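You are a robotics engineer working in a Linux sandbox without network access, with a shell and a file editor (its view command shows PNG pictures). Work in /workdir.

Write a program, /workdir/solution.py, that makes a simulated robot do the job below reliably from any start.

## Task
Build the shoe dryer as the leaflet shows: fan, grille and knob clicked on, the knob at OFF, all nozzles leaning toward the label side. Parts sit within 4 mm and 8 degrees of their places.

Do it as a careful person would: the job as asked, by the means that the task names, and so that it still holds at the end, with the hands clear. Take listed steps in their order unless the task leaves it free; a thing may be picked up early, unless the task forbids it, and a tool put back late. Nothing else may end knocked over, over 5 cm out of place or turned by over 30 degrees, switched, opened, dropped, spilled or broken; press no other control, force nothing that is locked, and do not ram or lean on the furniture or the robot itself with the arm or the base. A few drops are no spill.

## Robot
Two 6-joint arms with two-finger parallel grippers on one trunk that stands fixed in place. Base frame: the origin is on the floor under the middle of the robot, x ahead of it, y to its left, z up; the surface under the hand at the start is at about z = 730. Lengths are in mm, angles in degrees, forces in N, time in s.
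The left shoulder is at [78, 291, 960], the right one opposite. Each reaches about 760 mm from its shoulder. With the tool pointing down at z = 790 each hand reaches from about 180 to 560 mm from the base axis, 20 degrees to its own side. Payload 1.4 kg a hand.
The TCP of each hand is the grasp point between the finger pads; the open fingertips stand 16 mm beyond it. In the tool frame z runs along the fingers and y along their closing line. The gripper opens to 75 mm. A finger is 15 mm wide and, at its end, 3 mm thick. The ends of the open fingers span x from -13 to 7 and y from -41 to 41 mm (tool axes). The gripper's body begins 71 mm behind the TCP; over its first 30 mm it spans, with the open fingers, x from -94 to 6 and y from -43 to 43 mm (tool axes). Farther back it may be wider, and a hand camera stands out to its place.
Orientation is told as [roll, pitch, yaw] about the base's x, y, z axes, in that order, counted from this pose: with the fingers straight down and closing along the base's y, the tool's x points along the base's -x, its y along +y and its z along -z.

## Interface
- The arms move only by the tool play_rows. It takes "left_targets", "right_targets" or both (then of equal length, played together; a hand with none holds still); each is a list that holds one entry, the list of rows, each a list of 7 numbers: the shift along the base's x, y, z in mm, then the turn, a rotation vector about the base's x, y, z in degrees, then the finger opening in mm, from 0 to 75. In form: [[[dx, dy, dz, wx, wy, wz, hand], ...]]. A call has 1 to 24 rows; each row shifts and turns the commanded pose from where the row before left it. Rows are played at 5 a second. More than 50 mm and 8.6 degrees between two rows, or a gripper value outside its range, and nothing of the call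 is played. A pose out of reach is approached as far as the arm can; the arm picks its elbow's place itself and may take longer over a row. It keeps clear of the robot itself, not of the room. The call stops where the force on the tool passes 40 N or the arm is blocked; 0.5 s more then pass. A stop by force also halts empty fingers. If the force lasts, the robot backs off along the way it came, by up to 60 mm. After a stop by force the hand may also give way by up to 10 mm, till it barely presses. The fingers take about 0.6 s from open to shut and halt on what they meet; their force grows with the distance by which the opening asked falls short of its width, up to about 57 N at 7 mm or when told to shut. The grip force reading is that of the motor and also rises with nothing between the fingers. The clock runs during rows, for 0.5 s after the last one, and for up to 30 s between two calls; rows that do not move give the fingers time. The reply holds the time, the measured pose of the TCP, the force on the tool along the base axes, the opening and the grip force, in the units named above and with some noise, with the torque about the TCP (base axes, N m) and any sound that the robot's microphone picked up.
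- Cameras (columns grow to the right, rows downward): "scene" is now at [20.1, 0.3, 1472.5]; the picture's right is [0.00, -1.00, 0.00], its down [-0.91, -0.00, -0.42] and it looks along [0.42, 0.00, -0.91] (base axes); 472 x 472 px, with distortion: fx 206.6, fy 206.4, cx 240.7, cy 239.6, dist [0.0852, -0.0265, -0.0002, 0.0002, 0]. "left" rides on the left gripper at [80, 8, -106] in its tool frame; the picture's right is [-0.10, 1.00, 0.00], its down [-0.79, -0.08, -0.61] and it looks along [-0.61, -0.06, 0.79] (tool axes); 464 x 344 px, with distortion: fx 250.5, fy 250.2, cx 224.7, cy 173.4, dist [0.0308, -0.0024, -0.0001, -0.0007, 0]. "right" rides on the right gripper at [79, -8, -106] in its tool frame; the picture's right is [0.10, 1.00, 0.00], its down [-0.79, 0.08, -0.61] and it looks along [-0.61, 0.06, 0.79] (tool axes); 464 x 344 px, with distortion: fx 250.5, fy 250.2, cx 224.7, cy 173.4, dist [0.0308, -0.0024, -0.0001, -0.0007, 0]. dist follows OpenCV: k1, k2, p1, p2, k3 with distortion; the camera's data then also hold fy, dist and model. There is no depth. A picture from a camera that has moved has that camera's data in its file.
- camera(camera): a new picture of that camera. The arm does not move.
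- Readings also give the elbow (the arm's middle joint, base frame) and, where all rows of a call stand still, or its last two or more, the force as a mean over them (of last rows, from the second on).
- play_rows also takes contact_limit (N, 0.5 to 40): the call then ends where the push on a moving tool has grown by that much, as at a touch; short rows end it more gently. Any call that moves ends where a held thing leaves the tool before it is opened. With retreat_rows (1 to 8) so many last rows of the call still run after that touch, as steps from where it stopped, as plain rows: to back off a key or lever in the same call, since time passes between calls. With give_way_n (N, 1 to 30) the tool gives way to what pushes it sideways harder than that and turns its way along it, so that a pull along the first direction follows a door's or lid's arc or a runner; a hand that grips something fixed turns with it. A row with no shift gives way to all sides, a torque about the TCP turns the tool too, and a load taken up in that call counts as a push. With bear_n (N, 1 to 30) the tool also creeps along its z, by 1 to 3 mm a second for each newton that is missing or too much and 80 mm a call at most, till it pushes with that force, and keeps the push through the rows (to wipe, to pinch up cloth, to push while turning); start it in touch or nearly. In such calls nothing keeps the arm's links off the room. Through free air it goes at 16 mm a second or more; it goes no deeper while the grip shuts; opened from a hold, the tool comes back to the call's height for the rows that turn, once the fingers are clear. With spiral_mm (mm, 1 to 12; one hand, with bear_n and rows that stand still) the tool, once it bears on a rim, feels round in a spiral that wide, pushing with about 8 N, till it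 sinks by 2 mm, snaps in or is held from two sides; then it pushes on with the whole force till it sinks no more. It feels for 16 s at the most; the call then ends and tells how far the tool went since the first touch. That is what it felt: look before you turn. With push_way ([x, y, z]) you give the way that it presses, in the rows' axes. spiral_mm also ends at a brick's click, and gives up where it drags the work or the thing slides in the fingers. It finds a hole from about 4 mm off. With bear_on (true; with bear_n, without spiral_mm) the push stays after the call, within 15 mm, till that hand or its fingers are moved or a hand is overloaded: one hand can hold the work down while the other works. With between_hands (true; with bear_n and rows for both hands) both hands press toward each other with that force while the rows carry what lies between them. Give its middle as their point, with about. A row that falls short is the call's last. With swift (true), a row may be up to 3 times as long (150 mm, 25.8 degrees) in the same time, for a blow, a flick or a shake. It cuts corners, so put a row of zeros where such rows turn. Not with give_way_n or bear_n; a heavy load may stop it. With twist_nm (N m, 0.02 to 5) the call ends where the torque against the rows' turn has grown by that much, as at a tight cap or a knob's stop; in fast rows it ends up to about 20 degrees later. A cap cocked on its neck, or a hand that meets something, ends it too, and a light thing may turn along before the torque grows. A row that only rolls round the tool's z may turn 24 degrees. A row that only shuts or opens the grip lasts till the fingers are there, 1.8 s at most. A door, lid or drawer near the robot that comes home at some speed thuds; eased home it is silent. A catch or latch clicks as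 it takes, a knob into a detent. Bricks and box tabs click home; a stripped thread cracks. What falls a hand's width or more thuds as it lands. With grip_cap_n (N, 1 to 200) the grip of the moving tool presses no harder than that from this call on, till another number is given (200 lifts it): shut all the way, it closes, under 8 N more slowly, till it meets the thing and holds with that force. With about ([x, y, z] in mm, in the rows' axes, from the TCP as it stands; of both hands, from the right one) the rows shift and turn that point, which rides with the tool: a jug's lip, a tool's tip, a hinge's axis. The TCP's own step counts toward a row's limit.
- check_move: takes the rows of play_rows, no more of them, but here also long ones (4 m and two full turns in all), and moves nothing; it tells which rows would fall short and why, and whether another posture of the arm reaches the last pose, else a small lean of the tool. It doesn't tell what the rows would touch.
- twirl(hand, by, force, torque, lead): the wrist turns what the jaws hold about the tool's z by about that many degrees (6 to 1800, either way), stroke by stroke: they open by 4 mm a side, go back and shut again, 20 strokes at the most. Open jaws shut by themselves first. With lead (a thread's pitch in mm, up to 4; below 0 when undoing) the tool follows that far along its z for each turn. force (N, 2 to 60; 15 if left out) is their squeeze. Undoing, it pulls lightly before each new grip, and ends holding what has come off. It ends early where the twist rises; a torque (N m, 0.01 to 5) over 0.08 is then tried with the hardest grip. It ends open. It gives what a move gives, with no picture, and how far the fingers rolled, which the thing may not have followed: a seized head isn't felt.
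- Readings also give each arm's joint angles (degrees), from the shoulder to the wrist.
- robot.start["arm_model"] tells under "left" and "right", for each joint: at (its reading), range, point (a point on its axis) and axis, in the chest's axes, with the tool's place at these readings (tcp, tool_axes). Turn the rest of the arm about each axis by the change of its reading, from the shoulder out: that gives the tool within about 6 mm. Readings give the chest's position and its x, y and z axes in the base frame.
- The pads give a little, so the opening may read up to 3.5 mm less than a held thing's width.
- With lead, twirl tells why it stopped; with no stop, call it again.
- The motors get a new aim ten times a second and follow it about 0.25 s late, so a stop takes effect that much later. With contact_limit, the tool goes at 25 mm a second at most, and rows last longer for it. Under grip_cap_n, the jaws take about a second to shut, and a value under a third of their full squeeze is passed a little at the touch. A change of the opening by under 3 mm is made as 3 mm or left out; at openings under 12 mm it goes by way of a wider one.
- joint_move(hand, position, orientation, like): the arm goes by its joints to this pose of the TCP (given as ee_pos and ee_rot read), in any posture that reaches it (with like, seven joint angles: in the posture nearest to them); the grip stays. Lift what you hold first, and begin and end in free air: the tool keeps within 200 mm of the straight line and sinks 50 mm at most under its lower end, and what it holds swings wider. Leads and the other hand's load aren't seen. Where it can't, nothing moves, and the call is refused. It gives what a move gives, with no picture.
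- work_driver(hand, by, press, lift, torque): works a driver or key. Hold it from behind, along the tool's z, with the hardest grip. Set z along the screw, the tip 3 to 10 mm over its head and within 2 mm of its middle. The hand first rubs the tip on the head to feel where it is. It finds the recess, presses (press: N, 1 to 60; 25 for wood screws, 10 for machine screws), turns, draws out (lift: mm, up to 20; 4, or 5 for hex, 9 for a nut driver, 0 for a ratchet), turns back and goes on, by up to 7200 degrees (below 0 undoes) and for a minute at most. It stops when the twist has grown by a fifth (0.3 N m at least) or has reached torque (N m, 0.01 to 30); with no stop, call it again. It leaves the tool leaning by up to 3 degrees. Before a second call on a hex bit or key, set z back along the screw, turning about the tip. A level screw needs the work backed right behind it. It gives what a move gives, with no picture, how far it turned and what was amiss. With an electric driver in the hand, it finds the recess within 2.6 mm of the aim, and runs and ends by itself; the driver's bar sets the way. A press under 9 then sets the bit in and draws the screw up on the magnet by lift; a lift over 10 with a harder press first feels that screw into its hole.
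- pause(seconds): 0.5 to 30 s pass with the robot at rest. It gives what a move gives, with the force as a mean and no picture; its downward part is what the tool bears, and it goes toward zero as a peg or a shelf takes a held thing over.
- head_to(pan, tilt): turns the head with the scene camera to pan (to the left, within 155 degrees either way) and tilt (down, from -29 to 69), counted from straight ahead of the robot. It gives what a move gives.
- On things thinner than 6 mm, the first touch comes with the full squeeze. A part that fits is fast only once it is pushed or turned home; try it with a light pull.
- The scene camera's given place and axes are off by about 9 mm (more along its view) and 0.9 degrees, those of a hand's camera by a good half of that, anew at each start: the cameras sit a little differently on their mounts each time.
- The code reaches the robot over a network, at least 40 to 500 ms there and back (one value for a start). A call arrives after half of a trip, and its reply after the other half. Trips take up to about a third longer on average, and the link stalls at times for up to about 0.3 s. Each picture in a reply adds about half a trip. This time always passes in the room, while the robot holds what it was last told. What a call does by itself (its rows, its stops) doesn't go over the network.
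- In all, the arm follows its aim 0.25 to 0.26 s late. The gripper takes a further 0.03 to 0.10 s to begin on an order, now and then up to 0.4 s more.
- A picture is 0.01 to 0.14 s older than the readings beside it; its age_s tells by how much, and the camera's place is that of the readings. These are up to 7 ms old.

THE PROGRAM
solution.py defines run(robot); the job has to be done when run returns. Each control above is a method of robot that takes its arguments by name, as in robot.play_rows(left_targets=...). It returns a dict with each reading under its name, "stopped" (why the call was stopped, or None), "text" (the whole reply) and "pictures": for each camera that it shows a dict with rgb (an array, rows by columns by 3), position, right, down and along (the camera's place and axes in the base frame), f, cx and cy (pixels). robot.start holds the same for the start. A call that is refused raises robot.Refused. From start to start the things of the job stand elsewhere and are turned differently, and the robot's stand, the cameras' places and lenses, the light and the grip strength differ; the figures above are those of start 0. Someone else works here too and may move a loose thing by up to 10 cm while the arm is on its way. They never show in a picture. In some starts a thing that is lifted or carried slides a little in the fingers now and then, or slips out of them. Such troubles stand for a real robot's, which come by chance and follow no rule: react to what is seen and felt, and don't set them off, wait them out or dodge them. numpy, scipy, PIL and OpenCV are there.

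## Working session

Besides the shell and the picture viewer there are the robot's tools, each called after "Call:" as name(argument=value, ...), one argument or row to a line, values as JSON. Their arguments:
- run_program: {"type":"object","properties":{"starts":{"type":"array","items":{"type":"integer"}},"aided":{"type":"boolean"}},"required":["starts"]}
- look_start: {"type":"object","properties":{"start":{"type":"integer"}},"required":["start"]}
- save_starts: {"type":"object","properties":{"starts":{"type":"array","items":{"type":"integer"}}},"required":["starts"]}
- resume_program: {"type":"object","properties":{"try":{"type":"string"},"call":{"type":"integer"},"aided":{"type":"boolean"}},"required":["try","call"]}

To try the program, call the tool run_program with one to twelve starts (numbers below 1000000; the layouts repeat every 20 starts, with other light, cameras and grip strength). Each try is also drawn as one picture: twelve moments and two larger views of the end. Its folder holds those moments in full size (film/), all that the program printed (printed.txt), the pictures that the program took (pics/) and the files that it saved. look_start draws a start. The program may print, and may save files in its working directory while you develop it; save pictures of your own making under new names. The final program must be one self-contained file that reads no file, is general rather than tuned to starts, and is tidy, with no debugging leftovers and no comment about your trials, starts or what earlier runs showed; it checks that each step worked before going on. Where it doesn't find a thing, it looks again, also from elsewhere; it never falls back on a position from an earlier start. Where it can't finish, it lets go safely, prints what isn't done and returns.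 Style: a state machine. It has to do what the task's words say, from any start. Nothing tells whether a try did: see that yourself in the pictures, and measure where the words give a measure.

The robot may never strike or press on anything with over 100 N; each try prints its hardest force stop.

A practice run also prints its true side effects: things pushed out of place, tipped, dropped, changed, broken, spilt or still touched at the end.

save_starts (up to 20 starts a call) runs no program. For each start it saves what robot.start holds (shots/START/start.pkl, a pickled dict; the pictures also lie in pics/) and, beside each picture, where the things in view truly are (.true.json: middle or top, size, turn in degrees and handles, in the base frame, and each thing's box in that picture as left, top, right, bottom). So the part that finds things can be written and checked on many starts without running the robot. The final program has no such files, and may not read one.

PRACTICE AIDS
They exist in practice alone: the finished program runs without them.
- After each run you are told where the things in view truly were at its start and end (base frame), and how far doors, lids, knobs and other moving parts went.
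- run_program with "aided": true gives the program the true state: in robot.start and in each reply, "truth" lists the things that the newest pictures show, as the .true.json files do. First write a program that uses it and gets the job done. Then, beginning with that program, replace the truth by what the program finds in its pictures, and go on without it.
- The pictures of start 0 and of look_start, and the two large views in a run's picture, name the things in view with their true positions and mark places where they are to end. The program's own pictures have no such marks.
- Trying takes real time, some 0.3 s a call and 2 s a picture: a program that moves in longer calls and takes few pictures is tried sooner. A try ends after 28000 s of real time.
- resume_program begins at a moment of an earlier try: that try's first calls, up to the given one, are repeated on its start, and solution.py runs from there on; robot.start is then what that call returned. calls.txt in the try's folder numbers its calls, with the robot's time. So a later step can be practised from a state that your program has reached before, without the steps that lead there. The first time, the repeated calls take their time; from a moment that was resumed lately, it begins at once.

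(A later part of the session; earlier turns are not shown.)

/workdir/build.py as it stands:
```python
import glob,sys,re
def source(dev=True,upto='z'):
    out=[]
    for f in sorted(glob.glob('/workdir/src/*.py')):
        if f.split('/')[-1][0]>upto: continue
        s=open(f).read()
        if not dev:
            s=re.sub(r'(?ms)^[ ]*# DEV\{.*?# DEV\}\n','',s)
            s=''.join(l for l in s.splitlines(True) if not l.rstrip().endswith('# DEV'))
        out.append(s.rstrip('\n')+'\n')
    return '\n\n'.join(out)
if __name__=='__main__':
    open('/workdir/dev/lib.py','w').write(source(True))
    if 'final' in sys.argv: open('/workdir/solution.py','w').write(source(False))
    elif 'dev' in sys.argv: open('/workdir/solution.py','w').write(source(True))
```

```bash
cd /workdir; cat src/k_hands.py
```

```text
# ---------------------------------------------------------------- handling parts

# Where to aim in successive tries, in mm along the camera's view and across it.
SEARCH_PATTERN = [(0, 0), (1.7, 0), (-1.7, 0), (0, 1.6), (0, -1.6)]
# For the grille: the heading of its low side from the camera's view, and how far it is set off that way.
HOOKS = [(0, 1.8), (180, 1.8), (90, 1.8), (270, 1.8), (0, 2.8), (180, 2.8), (45, 1.0), (225, 1.0)]
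HOOK_TILT = 6.5
# How far a part may have moved in the fingers, along and about the tool's axes.
STEADY = (0.45, 0.25, 0.45, 0.8, 1.3, 0.8)
JOLTED = (1.5, 0.4, 1.5, 2, 5, 2)


class Hands:
    """Picks parts up, puts them down and fits them."""

    def __init__(self, world, arms, eyes):
        self.world, self.rig, self.arms, self.eyes = world, world.rig, arms, eyes

    def _sight(self, arm, part, *doubt):
        picture, axis = self.eyes.shoot(arm.side), part.T[:3, 2]
        self.eyes.learn(picture)
        if self.eyes.refit(picture, part, *doubt) is False:
            self.world.refuted.append((part.kind, part.T))
            part.lose()
            raise Setback(f"the {part.kind.name} is not where it was")
        if part.T[:3, 2] @ axis < 0:
            raise Setback(f"the {part.kind.name} lies the other way round")
        return picture

    def pick(self, part, leg):
        arm = self.arms[leg.side]
        part.T = leg.source
        arm.set_opening(leg.width + leg.gap, grip_cap_n=float(leg.squeeze))
        arm.travel(part.T @ leg.grip @ BACK_OFF)
        tilt = 5 if part.kind.nearest_rest(part.T)[1] > 3 else 1.5
        self.eyes.miss_parts(self._sight(arm, part, 3, 3, 1.2, tilt, tilt, 4))
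        if part.T is None or any(other.T is None and other.last_seen is not None for other in self.world.parts):
            raise Setback("something has been moved")
        grip = part.kind.spun_like(part.T, leg.source, True) @ leg.grip
        try:
            arm.creep(grip @ pose(p=(0, 0, -34)), grip[:3, 2], within=1.5)
            arm.creep(grip @ pose(p=(0, 0, -1)), grip[:3, 2], stride=8, touch=4)
            self._sight(arm, part, 1.5, 1.5, 0.8, 1, 1, 1.5)
            print('    before', step_between(arm.tool, grip).round(1), file=LOG)  # DEV
            arm.set_opening(0, rows=6)
            print('    width', arm.width, round(leg.width, 1), step_between(arm.tool, grip).round(1), file=LOG)  # DEV
            if abs(arm.width + 1 - leg.width) > 4:
                part.lose()
                raise Setback(f"the fingers did not close on the {part.kind.name}")
        except Setback:
            arm.set_opening(leg.width + leg.gap, rows=4)
            arm.retreat(arm.tool @ BACK_OFF, stride=10)
            raise
        T = inv(arm.tool) @ part.T
        middle = move(inv(arm.tool) @ part.kind.spun_like(part.T, leg.source, True) @ leg.grip, (0, 0, 9))
        arm.held = Hold(arm.side, part, shifted(T, -middle * [0, 1, 0]), arm.width, leg.gap)
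        rolls = abs(part.T[2, 2]) < 0.85 or leg.gap < PICK_GAP
        part.T = None
        arm.creep(shifted(arm.tool, LIFT * UP), UP, stride=7, within=3)
        self.check_hold(arm, 1.2, 0.4, 1.2, 2.5, 3, 2.5, spin=8.0 * rolls)
        arm.held.first = arm.held.T

    def check_hold(self, arm, *doubt, spin=0.0):
        """Makes sure by feel and sight that the part is still in the hand; returns the picture."""
        hold = arm.held
        if arm.width < 0.5 * hold.width:
            self._lose(arm)
            raise Setback(f"the {hold.part.kind.name} has slipped out")
        picture = self.eyes.see_hold(arm, *doubt, spin=spin)
        if picture is None:
            self.abandon(arm)
            raise Setback(f"the {hold.part.kind.name} cannot be made out in the fingers")
        return picture

    def _lose(self, arm):
        hold, arm.held = arm.held, None
        hold.part.last_seen = move(arm.tool @ hold.T, hold.part.kind.centre)
        hold.part.last_seen[2] = self.world.ground(hold.part.last_seen[None])[0] + 10
        arm.set_opening(hold.width + 1 + RELEASE_GAP, rows=4)

    def abandon(self, arm):
        """Lowers a part that is badly held onto a free spot of the board till it touches, and lets go."""
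        hold, world = arm.held, self.world
        centre, tilted = move(hold.T, hold.part.kind.centre), pose(arm.tool[:3, :3])
        spots = free_spots(world, world.solids(), 20) + (hold.part.kind.radius + LIFT) * UP
        tools = (pose(p=spots)[:, None] @ SPINS @ tilted @ pose(p=-centre)).reshape(-1, 4, 4)
        room = np.minimum(*(self.rig.reach(arm.side, shifted(tools, -drop * UP))[1] for drop in (0, hold.part.kind.radius + LIFT)))
        tools = tools[room > 3]
        gaps = world.clearance(arm.side, shifted(tools, -LIFT * UP), arm.width, world.solids(["board"]), hold.spheres())
        for tool in tools[np.argsort(-gaps)][:8]:
            with contextlib.suppress(NoWay):
                arm.travel(tool)
                break
        arm.creep(shifted(arm.tool, -220 * UP), touch=220, within=3)
        self._lose(arm)
        arm.retreat(shifted(arm.tool @ BACK_OFF, LIFT * UP))

    def _within_reach(self, arm, goal):
        """Refuses a tool pose that the arm cannot take freely with its present grip."""
        gap = self.world.clearance(arm.side, goal[None], arm.width + RELEASE_GAP, self.world.solids())[0]
        if self.rig.reach(arm.side, goal)[1] < 0.5 or gap < -2.5:
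            raise Setback("the part has shifted too far in the fingers")

    def release(self, arm, gap=RELEASE_GAP):
        """Lets go and backs off; the part is then taken to lie where it was held."""
        hold, tool = arm.held, arm.tool
        hold.part.T, arm.held = tool @ hold.T, None
        arm.set_opening(hold.width + 1 + gap, rows=4)
        arm.retreat(tool @ BACK_OFF)
        return hold.part

    def put_down(self, arm, target):
        """Sets the held part down on the board; a nozzle that is to stand comes down on its heel."""
        hold = arm.held
        top_heavy = hold.part.kind.colour == "orange" and target[2, 2] > 0.99
        target = target @ pose(rx(-2.5 * top_heavy))
        arm.travel(shifted(target, LIFT * UP) @ inv(hold.T))
        self.eyes.learn(self.check_hold(arm, *STEADY), more=[self._held_screen(arm)])
        goal, point = hold.part.kind.spun_like(target, arm.tool @ hold.T) @ inv(hold.T), move(hold.T, hold.part.kind.centre)
        self._within_reach(arm, goal)
        arm.creep(shifted(goal, 9 * UP), point=point, within=1.5)
        plunge = Plunge(arm, goal, point)
        plunge.steer(6)
        plunge.sink(4)
        if top_heavy:
            self._settle(arm, plunge)
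        else:
            plunge.push(1.5)
        part = self.release(arm, hold.gap)
        part.T = self.world.grounded(part.kind, part.kind.nearest_rest(part.T)[0])
        self._sight(arm, part, 3, 3, 1.5, 4, 4, 4)

    @staticmethod
    def _settle(arm, plunge):
        """Lets a top-heavy part come to stand flat, by sliding loosened fingers some way down it."""
        plunge.push(3)
        touch, load = plunge.height, 3
        arm.set_opening(0, rows=4, grip_cap_n=1.5)
        print('      loosened', arm.width, arm.reply[arm.side + '_finger_force'], plunge.offset.round(1), file=LOG)  # DEV
        while load < 16 and plunge.height > touch - 4 - load / 3:
            before = plunge.height
            if plunge.order(before - 2, -load * UP):
                break
            load += 1.5 * (plunge.height > before - 1)
        plunge.push(1)
        arm.held.T = inv(arm.tool) @ shifted(arm.tool @ arm.held.T, (touch - plunge.height) * UP)

    def _held_screen(self, arm):
        return arm.held.part.kind.meshes[0], inv(self.rig.mount[arm.side]) @ arm.held.T

    def _seen_goal(self, arm, seat, twin, picture):
        """The tool's pose at which the held part is home, as one picture of its hand shows the seat."""
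        base, screen, back = self.rig.place("base"), self._held_screen(arm), inv(picture.T)
        views = [(picture, back, [screen, *self.eyes.screens(picture, ["base", "board"])], 0.01)]
        fit = Fit(views, FIXTURES["base"].meshes, base, spread_in_room(base, seat.T[:3, 3], 2, 2, 2, 0.7, 0.7, 0.7))
        print('    seen', fit.count, round(fit.quality, 2), step_between(base @ seat.T, fit.T @ seat.T).round(1), file=LOG)  # DEV
        base = fit.T if fit.quality > 0.45 and fit.count > 30 else base
        home = base @ seat.T @ twin
        items = []  # DEV
        if seat.kind.colour == "orange":
            tube, mouth = seat.under.part, move(home, SPIGOT * UP)
            upright, views = base @ tube.fitted, [(picture, back, [screen, *self.eyes.screens(picture, [tube])], 0.01)]
            fit = Fit(views, tube.kind.meshes, upright, spread_in_room(upright, tube.kind.centre, 1.2, 1.2, 0.6, 1, 1, 1))
            print('    tube', fit.count, round(fit.quality, 2), (move(fit.T @ inv(upright), mouth) - mouth).round(1), file=LOG)  # DEV
            items = [(tube.kind.meshes, back @ fit.T)]  # DEV
            if fit.quality > 0.4:
                home = shifted(home, move(fit.T @ inv(upright), mouth) - mouth)
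        show(picture, [(seat.kind.meshes, screen[1]), (FIXTURES["base"].meshes, back @ base), *items], 'hover')  # DEV
        return seat.kind.spun_like(home, arm.tool @ arm.held.T) @ inv(arm.held.T)

    def _hover(self, arm, seat, twin):
        """Brings the held part over its seat, seeing both anew on the way; returns the tool's pose at which it is home."""
        for _ in range(4):
            picture, point = self.check_hold(arm, *STEADY), arm.held.T[:3, 3]
            screen = self._held_screen(arm)
            if self.eyes.learn(picture, ["base"], [screen])["base"] is False and not self.eyes.refind_base(picture, [screen]):
                raise Setback("the base is not where it was")
            print('    base', getattr(picture, 'notes', None), file=LOG)  # DEV
            self.eyes.miss_parts(picture, [screen], loose=False)
            if not seat.ready:
                raise Setback(f"the {seat.under.kind.name} has left its seat")
            goal = self._seen_goal(arm, seat, twin, picture)
            self._within_reach(arm, goal)
            offset = move(arm.tool, point) - move(goal, point)
            if norm(offset * LEVEL) < 7 and norm(step_between(goal, arm.tool)[3:]) < 4:
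                break
            arm.creep(shifted(goal, max(offset[2] - 4, seat.depth + 10) * UP), point=point, within=2)
        return goal

    def _approach(self, arm, seat, twin, goal, entry, over):
        """Lowers the part, set to an entry pose beside its goal, till it touches. Some way over each catch, pictures correct its line."""
        point, first = arm.held.T[:3, 3], seat.catches[0] + over
        arm.creep(shifted(entry, max(first + 4, seat.depth + 7) * UP), point=point, stride=8, within=1.2)
        plunge, aside = Plunge(arm, entry, point), move(entry, point) - move(goal, point)
        for catch in seat.catches:
            for _ in range(5):
                plunge.steer(catch + over)
                seen = self._seen_goal(arm, seat, twin, self.eyes.shoot(arm.side))
                plunge.shift_goal(move(seen, point) + aside - move(plunge.goal, point))
                print('    servo', plunge.offset.round(1), file=LOG)  # DEV
                if norm(plunge.offset * LEVEL) < 0.7:
                    break
        plunge.sink(seat.catches[-1] + over - 1.5)
        return plunge

    def _enter(self, arm, seat, twin, goal, aside):
        """Lowers the part straight into its seat; if it rests on the rim, stirs it, and turns an oval one to and fro."""
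        plunge = self._approach(arm, seat, twin, goal, shifted(goal, aside), 4.5)
        plunge.push(3)
        plunge.push(5)
        for sideways in (0, 1.0, 1.4):
            if plunge.height > seat.inside and not plunge.clicked:
                plunge.centre()
                if sideways:
                    plunge.stir(sideways)
                plunge.push(5)
        for turn in (5, -10, 15, -20) if len(seat.kind.alike) < len(SPINS) else ():
            if seat.inside < plunge.height < seat.catches[-1] - 1.5 and norm(plunge.offset * LEVEL) < 3.5:
                plunge.turn_goal(turn)
                plunge.push(7)
        return plunge

    @staticmethod
    def _tilted(arm, goal, way, offset):
        """The tool's pose at which a cap is set off along a way, with that side low."""
        middle = move(goal, arm.held.T[:3, 3])
        return pose(rotm(np.cross(UP, way) * HOOK_TILT), middle + offset * way) @ pose(p=-middle) @ goal

    def _hook(self, arm, seat, twin, goal, way, offset):
        """Tilts a cap, hooks its low side over the rim, draws it against the rim and levels it."""
        tilted = self._tilted(arm, goal, way, offset)
        plunge = self._approach(arm, seat, twin, goal, tilted, 7)
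        goal = shifted(goal, (plunge.goal - tilted)[:3, 3])
        plunge.goal = shifted(plunge.goal, -offset * way)
        plunge.push(2, -3 * way)
        plunge.push(3, -4 * way)
        plunge.goal = shifted(goal, plunge.offset * LEVEL - plunge.trim)
        plunge.push(3, -2.5 * way)
        plunge.push(5)
        return plunge

    @staticmethod
    def _press_home(seat, plunge, slack):
        """Pushes on a part that has found its way in, and eases off; tells whether it has clicked, or else stays down within the slack."""
        entered = plunge.height < seat.inside or plunge.clicked
        for load in () if not entered or seat.kind is FILTER else range(9, 34, 4) if seat.clicks else (8, 11, 14, 18):
            if plunge.clicked or plunge.push(load) or plunge.arm.force[2] > 33:
                break
            if not seat.clicks and load > 10 and plunge.height + 0.14 * (load - 5) < 1.5:
                break
        print('   pressed', plunge.offset.round(1), plunge.load, file=LOG)  # DEV
        plunge.ease()
        return plunge.clicked if seat.clicks else entered and plunge.height < min(slack, seat.inside + 1.4)

    def insert(self, arm, seat, target):
        """Fits the held part into its seat and lets go of it."""
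        twin, slack = inv(self.rig.place("base") @ seat.T) @ target, 3.8
        arm.travel(shifted(target, (seat.depth + LIFT) * UP) @ inv(arm.held.T))
        goal = self._hover(arm, seat, twin)
        for first, second in HOOKS if seat.kind is GRILLE else SEARCH_PATTERN:
            view = rz(heading(goal[:3, :3] @ (arm.held.T - self.rig.mount[arm.side])[:3, 3]))
            if seat.kind is GRILLE:
                way = view @ rz(first)[:, 0]
                if self.rig.reach(arm.side, shifted(self._tilted(arm, goal, way, second), np.outer((0, 25), UP)))[1].min() < 0.5:
                    continue
                plunge = self._hook(arm, seat, twin, goal, way, second)
            else:
                plunge = self._enter(arm, seat, twin, goal, view @ (first, second, 0))
            home = self._press_home(seat, plunge, slack)
            print('   try', (first, second), home, plunge.offset.round(1))  # DEV
            slack += 3.5 * (plunge.height < seat.inside)
            self.rig.loosen("base", 0.7)
            if home or not plunge.rise(seat.depth + (16 if seat.kind is GRILLE else 8)):
                seat.pressed, seat.clicked = True, seat.clicks and plunge.clicked
                return self.release(arm)
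            goal = self._hover(arm, seat, twin)
        arm.creep(shifted(arm.tool, 15 * UP), UP, within=3)
        raise Setback(f"the {seat.kind.name} does not go in")
```

```bash
cd /workdir; python3 build.py final; cp solution.py /tmp/final_b.py; rm -rf /tmp/src_final_b; cp -r src /tmp/src_final_b; md5sum solution.py; diff /tmp/final_a.py solution.py | grep -c '^[<>]'; grep -c DEV solution.py; python3 -c "import solution"; rm -rf __pycache__
(nohup sh -c 'while true; do echo $(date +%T) $(free -m | sed -n 2p) $(ps -eo rss --sort=-rss | sed -n 2,10p); sleep 5; done' > /tmp/mem.log 2>&1 &)
```

```text
ab91e9312a53b2209a824abb2478b540  solution.py
57
0
```

Call:
run_program(
  starts=[74,68,69,70,77,80,82,96000],
)

```text
start 74: the program ran to its end; ended at 1241 s after 977 calls; force stops 0; side effects: none; picture: runs/054_start74/film.png
truly, at the start (base frame, mm): white dryer base middle [485.0, -130.0, 775.0], turned -90.0 degrees; blue air filter middle [263.0, -98.0, 745.0], turned -180.0 degrees; short air tube middle [570.0, 246.0, 777.0], turned -1.0 degrees; small orange nozzle middle [455.0, 119.0, 771.0], turned -32.0 degrees; short air tube middle [497.0, -370.0, 777.0], turned 49.0 degrees; small orange nozzle middle [385.0, -360.0, 775.0], turned -90.0 degrees; long air tube middle [539.0, 128.0, 805.0], turned 78.0 degrees; large orange nozzle middle [416.0, 334.0, 744.0], turned -169.0 degrees; long air tube middle [479.0, -536.0, 805.0], turned 3.0 degrees; large orange nozzle middle [467.0, -461.0, 780.0], turned -148.0 degrees; black fan rotor middle [327.0, 192.0, 754.0], turned 115.0 degrees; grey fan grille middle [283.0, -176.0, 749.0], turned -62.0 degrees; black timer knob middle [330.0, -257.0, 748.0], turned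 -140.0 degrees; brown work board middle [430.0, -130.0, 744.0], turned -90.0 degrees
truly, at the end (base frame, mm): white dryer base middle [485.0, -130.0, 775.0], turned -90.0 degrees; blue air filter middle [447.0, -97.0, 807.0], turned -54.0 degrees; short air tube middle [445.0, -21.0, 821.0], turned -90.0 degrees; small orange nozzle middle [435.0, -22.0, 876.0], turned -90.0 degrees; short air tube middle [446.0, -238.0, 821.0], turned 90.0 degrees; small orange nozzle middle [437.0, -237.0, 876.0], turned -90.0 degrees; long air tube middle [531.0, -75.0, 849.0], turned 90.0 degrees; large orange nozzle middle [514.0, -76.0, 940.0], turned -90.0 degrees; long air tube middle [530.0, -185.0, 849.0], turned 90.0 degrees; large orange nozzle middle [514.0, -185.0, 940.0], turned -90.0 degrees; grey fan grille middle [447.0, -98.0, 810.0], turned -63.0 degrees; black timer knob middle [443.0, -174.0, 809.0], turned -89.0 degrees

start 68: the program ran to its end; ended at 2026 s after 1305 calls; force stops 0; side effects: none; picture: runs/054_start68/film.png
truly, at the start (base frame, mm): white dryer base middle [546.0, -88.0, 775.0], turned -2.0 degrees; blue air filter middle [337.0, 104.0, 747.0], turned -119.0 degrees; short air tube middle [618.0, 182.0, 777.0], turned 126.0 degrees; small orange nozzle middle [407.0, 139.0, 771.0], turned 93.0 degrees; short air tube middle [636.0, -281.0, 777.0], turned -56.0 degrees; small orange nozzle middle [416.0, -287.0, 771.0], turned 110.0 degrees; long air tube middle [672.0, 298.0, 795.0], turned -54.0 degrees; large orange nozzle middle [447.0, 251.0, 780.0], turned -144.0 degrees; long air tube middle [353.0, -377.0, 805.0], turned -98.0 degrees; large orange nozzle middle [479.0, -372.0, 780.0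], turned -125.0 degrees; black fan rotor middle [446.0, 364.0, 754.0], turned 133.0 degrees; grey fan grille middle [320.0, -112.0, 749.0], turned 78.0 degrees; black timer knob middle [368.0, -208.0, 748.0], turned -162.0 degrees; brown work board middle [485.0, -52.0, 744.0], turned -91.0 degrees
truly, at the end (base frame, mm): white dryer base middle [546.0, -88.0, 775.0], turned -2.0 degrees; short air tube middle [438.0, -123.0, 821.0], turned -2.0 degrees; small orange nozzle middle [437.0, -132.0, 876.0], turned -2.0 degrees; short air tube middle [653.0, -132.0, 821.0], turned -2.0 degrees; small orange nozzle middle [653.0, -141.0, 876.0], turned -1.0 degrees; long air tube middle [492.0, -40.0, 849.0], turned -179.0 degrees; large orange nozzle middle [491.0, -57.0, 940.0], turned -2.0 degrees; long air tube middle [602.0, -45.0, 849.0], turned -2.0 degrees; large orange nozzle middle [601.0, -61.0, 940.0], turned -2.0 degrees; grey fan grille middle [513.0, -124.0, 810.0], turned 147.0 degrees; black timer knob middle [589.0, -131.0, 809.0], turned -3.0 degrees
INSERT: the short tube cannot be made out in the fingers
PUT_DOWN: the large nozzle is not where it was

start 69: the program ran to its end; ended at 1327 s after 1058 calls; force stops 0; side effects: none; picture: runs/054_start69/film.png
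truly, at the start (base frame, mm): white dryer base middle [535.0, 20.0, 775.0], turned -90.0 degrees; blue air filter middle [393.0, -132.0, 747.0], turned -28.0 degrees; short air tube middle [550.0, 335.0, 777.0], turned 111.0 degrees; small orange nozzle middle [532.0, 252.0, 771.0], turned 141.0 degrees; short air tube middle [702.0, -270.0, 743.0], turned -82.0 degrees; small orange nozzle middle [481.0, -173.0, 771.0], turned -76.0 degrees; long air tube middle [661.0, 352.0, 795.0], turned -129.0 degrees; large orange nozzle middle [425.0, 326.0, 784.0], turned -180.0 degrees; long air tube middle [371.0, -378.0, 805.0], turned 98.0 degrees; large orange nozzle middle [510.0, -261.0, 780.0], turned -19.0 degrees; black fan rotor middle [346.0, 383.0, 754.0], turned 44.0 degrees; grey fan grille middle [380.0, -32.0, 749.0], turned -90.0 degrees; black timer knob middle [323.0, -140.0, 748.0], turned 35.0 degrees; brown work board middle [480.0, 20.0, 744.0], turned -90.0 degrees
truly, at the end (base frame, mm): white dryer base middle [535.0, 20.0, 775.0], turned -90.0 degrees; blue air filter middle [497.0, 52.0, 807.0], turned -9.0 degrees; short air tube middle [495.0, 127.0, 821.0], turned 91.0 degrees; small orange nozzle middle [484.0, 126.0, 876.0], turned -88.0 degrees; short air tube middle [495.0, -87.0, 821.0], turned 93.0 degrees; small orange nozzle middle [485.0, -87.0, 876.0], turned -90.0 degrees; long air tube middle [581.0, 75.0, 849.0], turned -90.0 degrees; large orange nozzle middle [564.0, 75.0, 940.0], turned -89.0 degrees; long air tube middle [580.0, -34.0, 849.0], turned 89.0 degrees; large orange nozzle middle [563.0, -35.0, 940.0], turned -90.0 degrees; grey fan grille middle [497.0, 52.0, 810.0], turned -68.0 degrees; black timer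 knob middle [493.0, -24.0, 809.0], turned -89.0 degrees
CHECK: the small nozzle does not sit right

start 70: the program ran to its end; ended at 1695 s after 1253 calls; force stops 0; side effects: none; picture: runs/054_start70/film.png
truly, at the start (base frame, mm): white dryer base middle [485.0, -30.0, 775.0], turned -90.0 degrees; blue air filter middle [304.0, 143.0, 747.0], turned 126.0 degrees; short air tube middle [515.0, 224.0, 777.0], turned 49.0 degrees; small orange nozzle middle [378.0, 155.0, 771.0], turned 151.0 degrees; short air tube middle [642.0, -343.0, 746.0], turned -179.0 degrees; small orange nozzle middle [308.0, -266.0, 771.0], turned -147.0 degrees; long air tube middle [543.0, 336.0, 805.0], turned 12.0 degrees; large orange nozzle middle [451.0, 340.0, 780.0], turned 153.0 degrees; long air tube middle [470.0, -297.0, 805.0], turned -169.0 degrees; black fan rotor middle [334.0, 47.0, 754.0], turned -134.0 degrees; grey fan grille middle [289.0, -64.0, 749.0], turned 115.0 degrees; black timer knob middle [282.0, -149.0, 748.0], turned 121.0 degrees; brown work board middle [430.0, -30.0, 744.0], turned -90.0 degrees
truly, at the end (base frame, mm): white dryer base middle [485.0, -30.0, 775.0], turned -90.0 degrees; blue air filter middle [448.0, 2.0, 807.0], turned 95.0 degrees; short air tube middle [445.0, 77.0, 821.0], turned -90.0 degrees; small orange nozzle middle [436.0, 77.0, 876.0], turned -89.0 degrees; short air tube middle [446.0, -139.0, 821.0], turned -90.0 degrees; small orange nozzle middle [437.0, -139.0, 876.0], turned -89.0 degrees; long air tube middle [531.0, 24.0, 849.0], turned -91.0 degrees; large orange nozzle middle [515.0, 25.0, 940.0], turned -91.0 degrees; long air tube middle [531.0, -86.0, 849.0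], turned -90.0 degrees; large orange nozzle middle [515.0, -86.0, 940.0], turned -90.0 degrees; grey fan grille middle [447.0, 2.0, 810.0], turned 93.0 degrees; black timer knob middle [443.0, -74.0, 809.0], turned -89.0 degrees
INSERT: a move was stopped: stopped in row 14 (right hand): the held thing left the tool; the commanded pose is now the measured one
RECOVER: the short tube has slipped out
INSERT: a move was stopped: stopped in row 4 (left hand): the held thing left the tool; the commanded pose is now the measured one
RECOVER: the large nozzle has slipped out

start 77: the program ran to its end; ended at 1811 s after 1138 calls; force stops 0; side effects: none; picture: runs/054_start77/film.png
truly, at the start (base frame, mm): white dryer base middle [535.0, 20.0, 775.0], turned -90.0 degrees; blue air filter middle [356.0, 149.0, 747.0], turned -135.0 degrees; small orange nozzle middle [374.0, 255.0, 751.0], turned -72.0 degrees; short air tube middle [706.0, -365.0, 743.0], turned -100.0 degrees; small orange nozzle middle [513.0, -211.0, 771.0], turned 111.0 degrees; long air tube middle [567.0, 394.0, 805.0], turned 178.0 degrees; large orange nozzle middle [385.0, 335.0, 780.0], turned -90.0 degrees; long air tube middle [522.0, -278.0, 805.0], turned 49.0 degrees; large orange nozzle middle [461.0, -500.0, 752.0], turned 118.0 degrees; black fan rotor middle [308.0, 39.0, 751.0], turned 120.0 degrees; grey fan grille middle [349.0, -81.0, 749.0], turned -90.0 degrees; black timer knob middle [305.0, -165.0, 743.0], turned -95.0 degrees; brown work board middle [480.0, 20.0, 744.0], turned -90.0 degrees
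truly, at the end (base frame, mm): white dryer base middle [535.0, 20.0, 775.0], turned -90.0 degrees; blue air filter middle [497.0, 53.0, 807.0], turned -32.0 degrees; short air tube middle [495.0, 129.0, 821.0], turned 90.0 degrees; small orange nozzle middle [484.0, 129.0, 876.0], turned -90.0 degrees; short air tube middle [495.0, -87.0, 821.0], turned -89.0 degrees; small orange nozzle middle [484.0, -87.0, 876.0], turned -90.0 degrees; long air tube middle [579.0, 76.0, 849.0], turned 89.0 degrees; large orange nozzle middle [562.0, 77.0, 940.0], turned -91.0 degrees; long air tube middle [580.0, -35.0, 849.0], turned 91.0 degrees; large orange nozzle middle [564.0, -35.0, 940.0], turned -91.0 degrees; grey fan grille middle [497.0, 52.0, 810.0], turned -62.0 degrees; black timer knob middle [493.0, -24.0, 809.0], turned -91.0 degrees
PUT_DOWN: the knob is not where it was

start 80: the program ran to its end; ended at 2019 s after 1375 calls; force stops 0; side effects: none; picture: runs/054_start80/film.png
truly, at the start (base frame, mm): white dryer base middle [485.0, 70.0, 775.0], turned -90.0 degrees; blue air filter middle [329.0, 187.0, 747.0], turned 31.0 degrees; small orange nozzle middle [466.0, 313.0, 751.0], turned 99.0 degrees; short air tube middle [515.0, -158.0, 777.0], turned -166.0 degrees; small orange nozzle middle [456.0, -195.0, 771.0], turned 33.0 degrees; large orange nozzle middle [405.0, 446.0, 780.0], turned 26.0 degrees; long air tube middle [335.0, -451.0, 747.0], turned 174.0 degrees; large orange nozzle middle [439.0, -402.0, 744.0], turned 0.0 degrees; black fan rotor middle [293.0, 305.0, 754.0], turned 167.0 degrees; grey fan grille middle [261.0, -37.0, 747.0], turned 94.0 degrees; black timer knob middle [333.0, -117.0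, 748.0], turned -92.0 degrees; brown work board middle [430.0, 70.0, 744.0], turned -90.0 degrees
truly, at the end (base frame, mm): white dryer base middle [485.0, 70.0, 775.0], turned -90.0 degrees; blue air filter middle [447.0, 103.0, 807.0], turned 93.0 degrees; short air tube middle [446.0, 177.0, 821.0], turned -90.0 degrees; small orange nozzle middle [436.0, 178.0, 876.0], turned -91.0 degrees; short air tube middle [445.0, -39.0, 821.0], turned -90.0 degrees; small orange nozzle middle [434.0, -40.0, 876.0], turned -90.0 degrees; long air tube middle [531.0, 124.0, 849.0], turned 89.0 degrees; large orange nozzle middle [514.0, 124.0, 940.0], turned -90.0 degrees; long air tube middle [530.0, 14.0, 849.0], turned -86.0 degrees; large orange nozzle middle [513.0, 14.0, 940.0], turned -90.0 degrees; grey fan grille middle [447.0, 102.0, 810.0], turned 2.0 degrees; black timer knob middle [443.0, 26.0, 809.0], turned -90.0 degrees
PICK: the hand met something
PICK: the small nozzle is not where it was
CHECK: the small nozzle does not sit right

start 82: the program ran to its end; ended at 1840 s after 1278 calls; force stops 0; side effects: none; picture: runs/054_start82/film.png
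truly, at the start (base frame, mm): white dryer base middle [449.0, 84.0, 775.0], turned 73.0 degrees; blue air filter middle [265.0, -126.0, 747.0], turned 61.0 degrees; short air tube middle [447.0, 337.0, 777.0], turned -154.0 degrees; small orange nozzle middle [299.0, 313.0, 771.0], turned -18.0 degrees; short air tube middle [599.0, -188.0, 743.0], turned -99.0 degrees; small orange nozzle middle [405.0, -185.0, 771.0], turned -16.0 degrees; long air tube middle [562.0, 342.0, 795.0], turned -153.0 degrees; large orange nozzle middle [417.0, 432.0, 780.0], turned -105.0 degrees; long air tube middle [327.0, -444.0, 747.0], turned -2.0 degrees; large orange nozzle middle [479.0, -251.0, 780.0], turned 72.0 degrees; black fan rotor middle [211.0, 104.0, 752.0], turned -7.0 degrees; grey fan grille middle [239.0, 21.0, 749.0], turned 105.0 degrees; black timer knob middle [280.0, -57.0, 748.0], turned -140.0 degrees; brown work board middle [380.0, 70.0, 744.0], turned -90.0 degrees
truly, at the end (base frame, mm): white dryer base middle [449.0, 84.0, 775.0], turned 73.0 degrees; blue air filter middle [476.0, 42.0, 807.0], turned 85.0 degrees; short air tube middle [520.0, 175.0, 821.0], turned -107.0 degrees; small orange nozzle middle [528.0, 172.0, 876.0], turned 73.0 degrees; short air tube middle [456.0, -31.0, 821.0], turned 74.0 degrees; small orange nozzle middle [465.0, -33.0, 876.0], turned 73.0 degrees; long air tube middle [421.0, 150.0, 849.0], turned -107.0 degrees; large orange nozzle middle [437.0, 145.0, 940.0], turned 73.0 degrees; long air tube middle [389.0, 45.0, 849.0], turned 68.0 degrees; large orange nozzle middle [405.0, 39.0, 940.0], turned 69.0 degrees; grey fan grille middle [475.0, 42.0, 810.0], turned 97.0 degrees; black timer knob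 middle [502.0, 113.0, 809.0], turned 72.0 degrees
PICK: the knob is not where it was
CHOOSE: no free path
CHOOSE: no free path
CHOOSE: no free path
CHOOSE: no free path
CHOOSE: no free path
CHOOSE: no free path
CHOOSE: no free path
CHOOSE: no free path
CHOOSE: no free path
CHOOSE: no free path
CHOOSE: no free path
CHOOSE: no free path
CHOOSE: no free path
CHOOSE: no free path
CHOOSE: no free path
CHOOSE: no free path
CHOOSE: no free path
CHOOSE: no free path
CHOOSE: no free path
CHOOSE: no free path
CHOOSE: no free path
CHOOSE: no free path
CHOOSE: no free path
CHOOSE: no free path
CHOOSE: no free path
CHOOSE: no free path
CHOOSE: no free path
CHOOSE: no free path
CHOOSE: no free path

start 96000: the program ran to its end; ended at 1561 s after 1190 calls; force stops 0; side effects: none; picture: runs/054_start96000/film.png
truly, at the start (base frame, mm): white dryer base middle [485.0, 70.0, 775.0], turned -90.0 degrees; blue air filter middle [329.0, 187.0, 747.0], turned 31.0 degrees; short air tube middle [584.0, 349.0, 777.0], turned 21.0 degrees; small orange nozzle middle [466.0, 313.0, 751.0], turned 99.0 degrees; short air tube middle [515.0, -158.0, 777.0], turned -166.0 degrees; small orange nozzle middle [456.0, -195.0, 771.0], turned 33.0 degrees; large orange nozzle middle [405.0, 446.0, 780.0], turned 26.0 degrees; long air tube middle [335.0, -451.0, 747.0], turned 174.0 degrees; large orange nozzle middle [439.0, -402.0, 744.0], turned 0.0 degrees; black fan rotor middle [293.0, 305.0, 754.0], turned 167.0 degrees; grey fan grille middle [261.0, -37.0, 747.0], turned 94.0 degrees; black timer knob middle [333.0, -117.0, 748.0], turned -92.0 degrees; brown work board middle [430.0, 70.0, 744.0], turned -90.0 degrees
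truly, at the end (base frame, mm): white dryer base middle [485.0, 70.0, 775.0], turned -90.0 degrees; blue air filter middle [447.0, 101.0, 807.0], turned 11.0 degrees; short air tube middle [445.0, 178.0, 821.0], turned -89.0 degrees; small orange nozzle middle [435.0, 179.0, 876.0], turned -91.0 degrees; short air tube middle [445.0, -38.0, 821.0], turned -90.0 degrees; small orange nozzle middle [435.0, -39.0, 876.0], turned -90.0 degrees; long air tube middle [530.0, 126.0, 849.0], turned 89.0 degrees; large orange nozzle middle [513.0, 126.0, 940.0], turned -90.0 degrees; long air tube middle [530.0, 14.0, 849.0], turned -89.0 degrees; large orange nozzle middle [513.0, 15.0, 940.0], turned -90.0 degrees; grey fan grille middle [447.0, 102.0, 810.0], turned 65.0 degrees; black timer knob middle [443.0, 26.0, 809.0], turned -90.0 degrees
PICK: the hand met something
```

```bash
cd /workdir; md5sum solution.py; pkill -f 'free -m'; sort -k4 -n -r /tmp/mem.log | head -3; tail -3 runs/054_start82/printed.txt; wc -l runs/054_start82/printed.txt; tail -25 runs/054_start82/calls.txt | cut -c1-160; sed -n 1,86p src/l_job.py
```

```text
ab91e9312a53b2209a824abb2478b540  solution.py
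00:15:34 Mem: 3984 3475 340 13 403 509 514660 505760 493440 464000 437220 426868 397620 395508 23372
00:15:24 Mem: 3984 3472 341 13 404 511 514092 503248 493440 468360 428596 426868 397620 395504 23372
00:15:29 Mem: 3984 3457 356 13 404 527 514092 493440 487872 463872 437220 426868 397620 395504 23372
CHOOSE: no free path
CHOOSE: no free path
CHOOSE: no free path
30 runs/054_start82/printed.txt
1254 1805.9 s play_rows
1255 1807.0 s play_rows
1256 1808.0 s play_rows
1257 1809.0 s play_rows
1258 1810.0 s play_rows
1259 1811.1 s play_rows
1260 1812.1 s play_rows
1261 1813.1 s play_rows
1262 1814.1 s play_rows
1263 1814.2 s camera
1264 1818.9 s play_rows
1265 1820.2 s play_rows
1266 1820.3 s camera
1267 1821.7 s play_rows
1268 1823.8 s play_rows
1269 1825.2 s play_rows
1270 1825.3 s camera
1271 1827.5 s play_rows
1272 1829.2 s play_rows
1273 1830.4 s play_rows
1274 1833.5 s play_rows
1275 1834.9 s play_rows
1276 1835.0 s camera
1277 1838.2 s play_rows
1278 1839.7 s play_rows
# ---------------------------------------------------------------- the state machine

State = enum.Enum("State", "CALIBRATE FIND CHOOSE PICK CARRY PUT_DOWN INSERT CHECK RECOVER INSPECT LET_GO WITHDRAW DONE")


class Job:
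    """Each state is a method of the same name that returns the next state; a setback leads to RECOVER."""

    SETBACKS_PER_SEAT = 28
    SETBACKS_IN_ALL = 60
    SETBACKS_IN_ALL = int(open('/workdir/dev/setbacks.txt').read())  # DEV

    def __init__(self, robot):
        self.rng = np.random.default_rng(0)
        self.rig = Rig(robot.start)
        self.world = World(self.rig)
        self.arms = {side: Arm(robot, self.world, side, self.rng) for side in SIDE}
        self.eyes = Eyes(robot, self.world, self.arms, self.rng)
        self.hands = Hands(self.world, self.arms, self.eyes)
        self.refused = robot.Refused
        self.steps = leaflet_steps()
        self.seats = [seat for step in self.steps for seat in step]
        self.world.parts = [Part(kind) for kind in KINDS for seat in self.seats if seat.kind is kind]
        self.state, self.setbacks, self.calibrated, self.searches = State.CALIBRATE, 0, False, 0
        self.seat = self.part = self.leg = None
        self.pictures, self.shunned = [], []

    def run(self):
        while self.state is not State.DONE:
            note(self)  # DEV
            try:
                self.state = getattr(self, self.state.name.lower())()
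            except (Setback, self.refused) as setback:
                print(f"{self.state.name}: {setback}")
                self.setbacks += 1
                self.state = self.after_setback()
        for seat in self.seats:
            if seat.part is None:
                print(f"Not done: a {seat.kind.name} is not fitted.")
            elif seat.askew:
                print(f"Not done: the {seat.kind.name} has clicked on, but looks askew.")

    def after_setback(self):
        if self.setbacks <= self.SETBACKS_IN_ALL:
            return self.state if self.state in (State.LET_GO, State.WITHDRAW) else State.RECOVER
        return State.LET_GO if self.setbacks <= self.SETBACKS_IN_ALL + 5 else State.DONE

    @property
    def busy_arm(self):
        return next((arm for arm in self.arms.values() if arm.held), None)

    def lost_parts(self):
        return [part for part in self.world.parts if part.T is None and not (self.busy_arm and self.busy_arm.held.part is part)]

    def park(self):
        for arm in self.arms.values():
            arm.park()

    def overview(self):
        """With both arms out of the way, sees whether the base and the loose parts are where they were."""
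        self.park()
        picture = self.eyes.shoot("scene")
        if self.eyes.learn(picture)["base"] is False:
            print('  base lost', picture.notes)  # DEV
            self.eyes.refind_base(picture)
        self.eyes.miss_parts(picture)
        return picture

    def calibrate(self):
        self.park()
        picture, found = self.eyes.find_fixtures()
        if not (found["base"] and found["board"]):
            self.eyes.robot.head_to(pan=float(self.rng.uniform(-15, 15)), tilt=float(self.rng.uniform(55, 68)))
            raise Setback("the base and the board are not seen")
        self.pictures = []
        for side, arm in self.arms.items():
            arm.set_opening(FULL_OPENING)
            pictures = self.eyes.survey(side)
            arm.park()
            if len(pictures) < 4:
                raise Setback(f"the {side} camera is not calibrated")
            self.pictures += pictures
        self.eyes.review([*self.pictures, picture])
        self.calibrated = True
        return State.FIND
```

View /workdir/runs/054_start82/film.png

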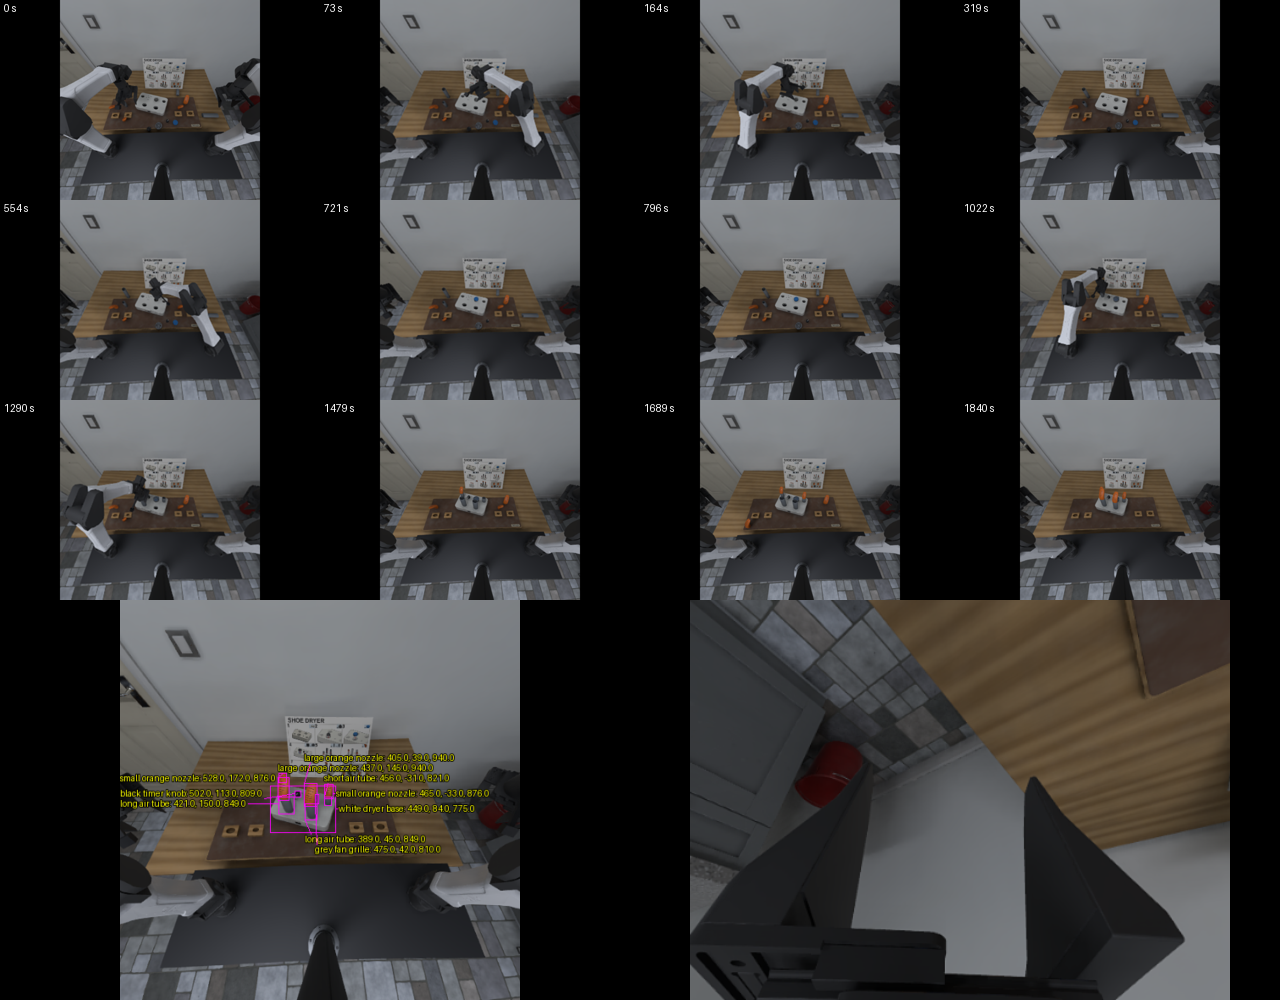

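View /workdir/runs/054_start68/film.png

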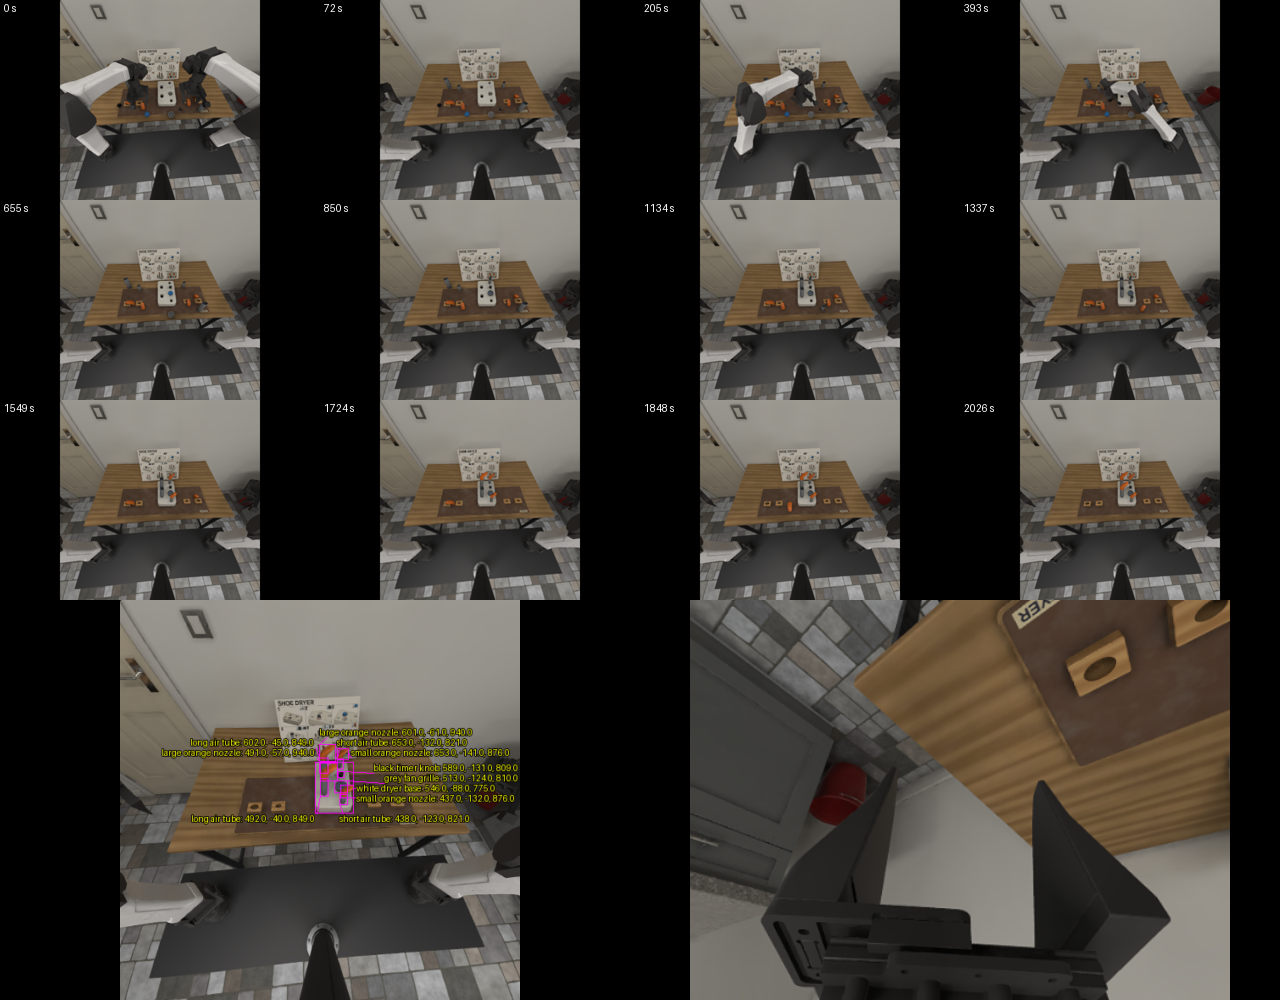

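```bash
cd /workdir; awk '{if($2-p>14) print pl" -> "$0; p=$2; pl=$0}' runs/054_start82/calls.txt | cut -c1-120; sed -n '/^def plan_path/,$p' src/g_world.py; sed -n '/def travel/,/def go_view/p' src/h_arm.py
```

```text
157 292.8 s camera -> 158 319.5 s camera
718 1080.6 s camera -> 719 1095.0 s play_rows
741 1119.0 s camera -> 742 1154.4 s play_rows
def plan_path(world, side, start, goal, opening, solids, load, rng):
    """A joint path that keeps well clear of everything, except near its two ends."""
    ends = np.array([start, goal])
    end_tools = world.rig.tool(side, ends)

    def gaps(tools):
        return np.array([world.clearance(side, tools, opening, solids, load), world.headroom(tools)])

    end_gaps = gaps(end_tools).T[..., None]

    def is_clear(path, margin):
        for stride in (4, 1):
            away = [norm((path[::stride] - end) * [7, 7, 6, 4, 3, 2]) for end in ends]
            needed = np.minimum(*(gap - 1 + 0.2 * far for gap, far in zip(end_gaps, away)))
            if (gaps(world.rig.tool(side, path[::stride])) < np.minimum(needed, margin)).any():
                return False
        return True

    def raised(i, count):
        inward = unit((arm_root(side) - end_tools[i, :3, 3]) * [1, 1, 0])
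        shift = (rng.uniform(10, 190, (count, 1)) * UP + rng.uniform(-10, 130, (count, 1)) * inward
                 + rng.normal(0, 15, (count, 3)) - rng.uniform(0, 50, (count, 1)) * end_tools[i, :3, 2])
        return np.clip(world.rig.aim(side, shifted(end_tools[i], shift)), JOINT_LOW + 4, JOINT_HIGH - 4)

    for margins in ((22, 12), (16, 9), (12, 6), (9, 4)):
        firsts, lasts = raised(0, 60), raised(1, 60)
        routes = [[start, goal]] + [[start, a, b, goal] for a, b in zip(firsts, lasts)]
        routes += [[start, a + share * (b - a), goal] for a, b, share in zip(firsts, lasts, rng.uniform(0, 1, 40))]
        for margin, path in itertools.product(margins, sorted(map(joint_path, routes), key=len)):
            if is_clear(path, margin):
                return path
    return None
    def travel(self, goal):
        """Goes to a tool pose along a planned path, the last stretch slowly and from a new reading."""
        load = None if self.held is None else self.held.spheres()
        width = self.opening if self.held is None else self.width
        solids = self.world.solids()
        if self.held is None:
            self._back_out(solids)
        path = plan_path(self.world, self.side, self.joints, self.rig.aim(self.side, goal), width, solids, load, self.rng)
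        if path is None:
            raise NoWay("no free path")
        tools = self.rig.tool(self.side, path[1:])
        for stretch, pace in ((tools[:-4], 42 if self.held is None else 30), (tools[-4:], 18)):
            stopped = len(stretch) and self.follow(stretch, pace)
            if stopped:
                raise Setback("a move was stopped: " + str(stopped))

    def park(self):
        goal = PARKED * [SIDE[self.side], 1, 1, 1, 1, 1]
        if abs(self.joints - goal).max() > 8:
            self.travel(self.rig.tool(self.side, goal))

    def set_opening(self, opening, rows=2, **options):
        self.opening = float(np.clip(opening, 0, FULL_OPENING))
        self.play(np.zeros((rows, 6)), **options)

    def viewpoints(self, target, distances, dips, count=2500):
        """Random reachable tool poses whose camera shows the target clear of the fingers."""
        uniform = functools.partial(self.rng.uniform, size=count)
        way = rz(uniform(-180, 180)) @ ry(uniform(*dips))
        facing = way @ rx(uniform(-75, 75)) @ np.array([[0, 0, 1], [1, 0, 0], [0, 1, 0.0]]) @ rx(uniform(-19, -11))
        cameras = pose(facing, target - way[..., 0] * uniform(*distances)[:, None])
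        tools = cameras @ inv(self.rig.mount[self.side])
        postures, room = self.rig.reach(self.side, tools)
        good = room > 6
        return tools[good], postures[good], cameras[good]

    def go_view(self, target, distances, cost, dips=(35, 88), skip=()):
```

```bash
cd /workdir; sed -n '/def _back_out/,/def travel/p' src/h_arm.py; sed -n '/def go_view/,/^class /p' src/h_arm.py; awk '$1>=700 && $1<=748' runs/054_start82/calls.txt | tr '\n' ';'; echo; ls runs/054_start82/pics | grep png | awk -F_ '$1>=830 && $1<=960' | tr '\n' ' '
```

```text
    def _back_out(self, solids):
        """Draws fingers that are still close beside something straight back from it."""
        tools = self.tool @ pose(p=np.outer(np.arange(0, 61, 5), -UP))
        gaps = self.world.clearance(self.side, tools, self.opening, solids)
        free = np.minimum.accumulate((gaps > gaps[0] - 1.5) & (self.rig.reach(self.side, tools)[1] > -1))
        best = np.where(free, np.minimum(gaps, 10), -np.inf).argmax()
        if gaps[0] < 5 and gaps[best] > gaps[0] + 3:
            print('    back out', gaps.round(), best, file=LOG)  # DEV
            self.retreat(tools[best])

    def travel(self, goal):
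    def go_view(self, target, distances, cost, dips=(35, 88), skip=()):
        """Travels to the free viewpoint that costs least; tells whether there was one."""
        tools, postures, cameras = self.viewpoints(target, distances, dips)
        solids, sights = self.world.solids(), self.world.solids(skip)
        order = np.argsort(cost(postures, cameras))[:400]
        for chunk in np.split(order, np.arange(16, len(order), 16)) if len(order) else ():
            free = np.minimum(self.world.clearance(self.side, tools[chunk], FULL_OPENING, solids), self.world.headroom(tools[chunk])) > 25
            for i in chunk[free & self.world.in_sight(cameras[chunk, :3, 3], target, sights)][:2]:
                with contextlib.suppress(NoWay):
                    self.travel(tools[i])
                    return True
        return False


class Plunge:
700 1063.0 s play_rows;701 1064.6 s play_rows;702 1064.7 s camera;703 1065.8 s play_rows;704 1066.9 s play_rows;705 1067.9 s play_rows;706 1068.9 s play_rows;707 1070.0 s play_rows;708 1071.0 s play_rows;709 1072.0 s play_rows;710 1073.0 s play_rows;711 1073.2 s camera;712 1075.3 s play_rows;713 1076.3 s play_rows;714 1077.4 s play_rows;715 1078.4 s play_rows;716 1079.4 s play_rows;717 1080.5 s play_rows;718 1080.6 s camera;719 1095.0 s play_rows;720 1096.6 s play_rows;721 1096.8 s camera;722 1098.4 s play_rows;723 1099.4 s play_rows;724 1100.4 s play_rows;725 1101.5 s play_rows;726 1102.7 s play_rows;727 1103.9 s play_rows;728 1105.1 s play_rows;729 1106.4 s play_rows;730 1107.6 s play_rows;731 1108.8 s play_rows;732 1110.0 s play_rows;733 1111.6 s play_rows;734 1112.7 s play_rows;735 1113.7 s play_rows;736 1114.7 s play_rows;737 1115.8 s play_rows;738 1116.8 s play_rows;739 1117.8 s play_rows;740 1118.8 s play_rows;741 1119.0 s camera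;742 1154.4 s play_rows;743 1156.2 s play_rows;744 1157.4 s play_rows;745 1157.5 s camera;746 1158.8 s play_rows;747 1161.0 s play_rows;748 1162.3 s play_rows;
850_right.png 853_scene.png 857_left.png 864_left.png 870_left.png 873_left.png 881_left.png 912_left.png 919_scene.png 923_right.png 934_right.png 940_right.png 944_right.png 950_right.png 956_right.png 
```

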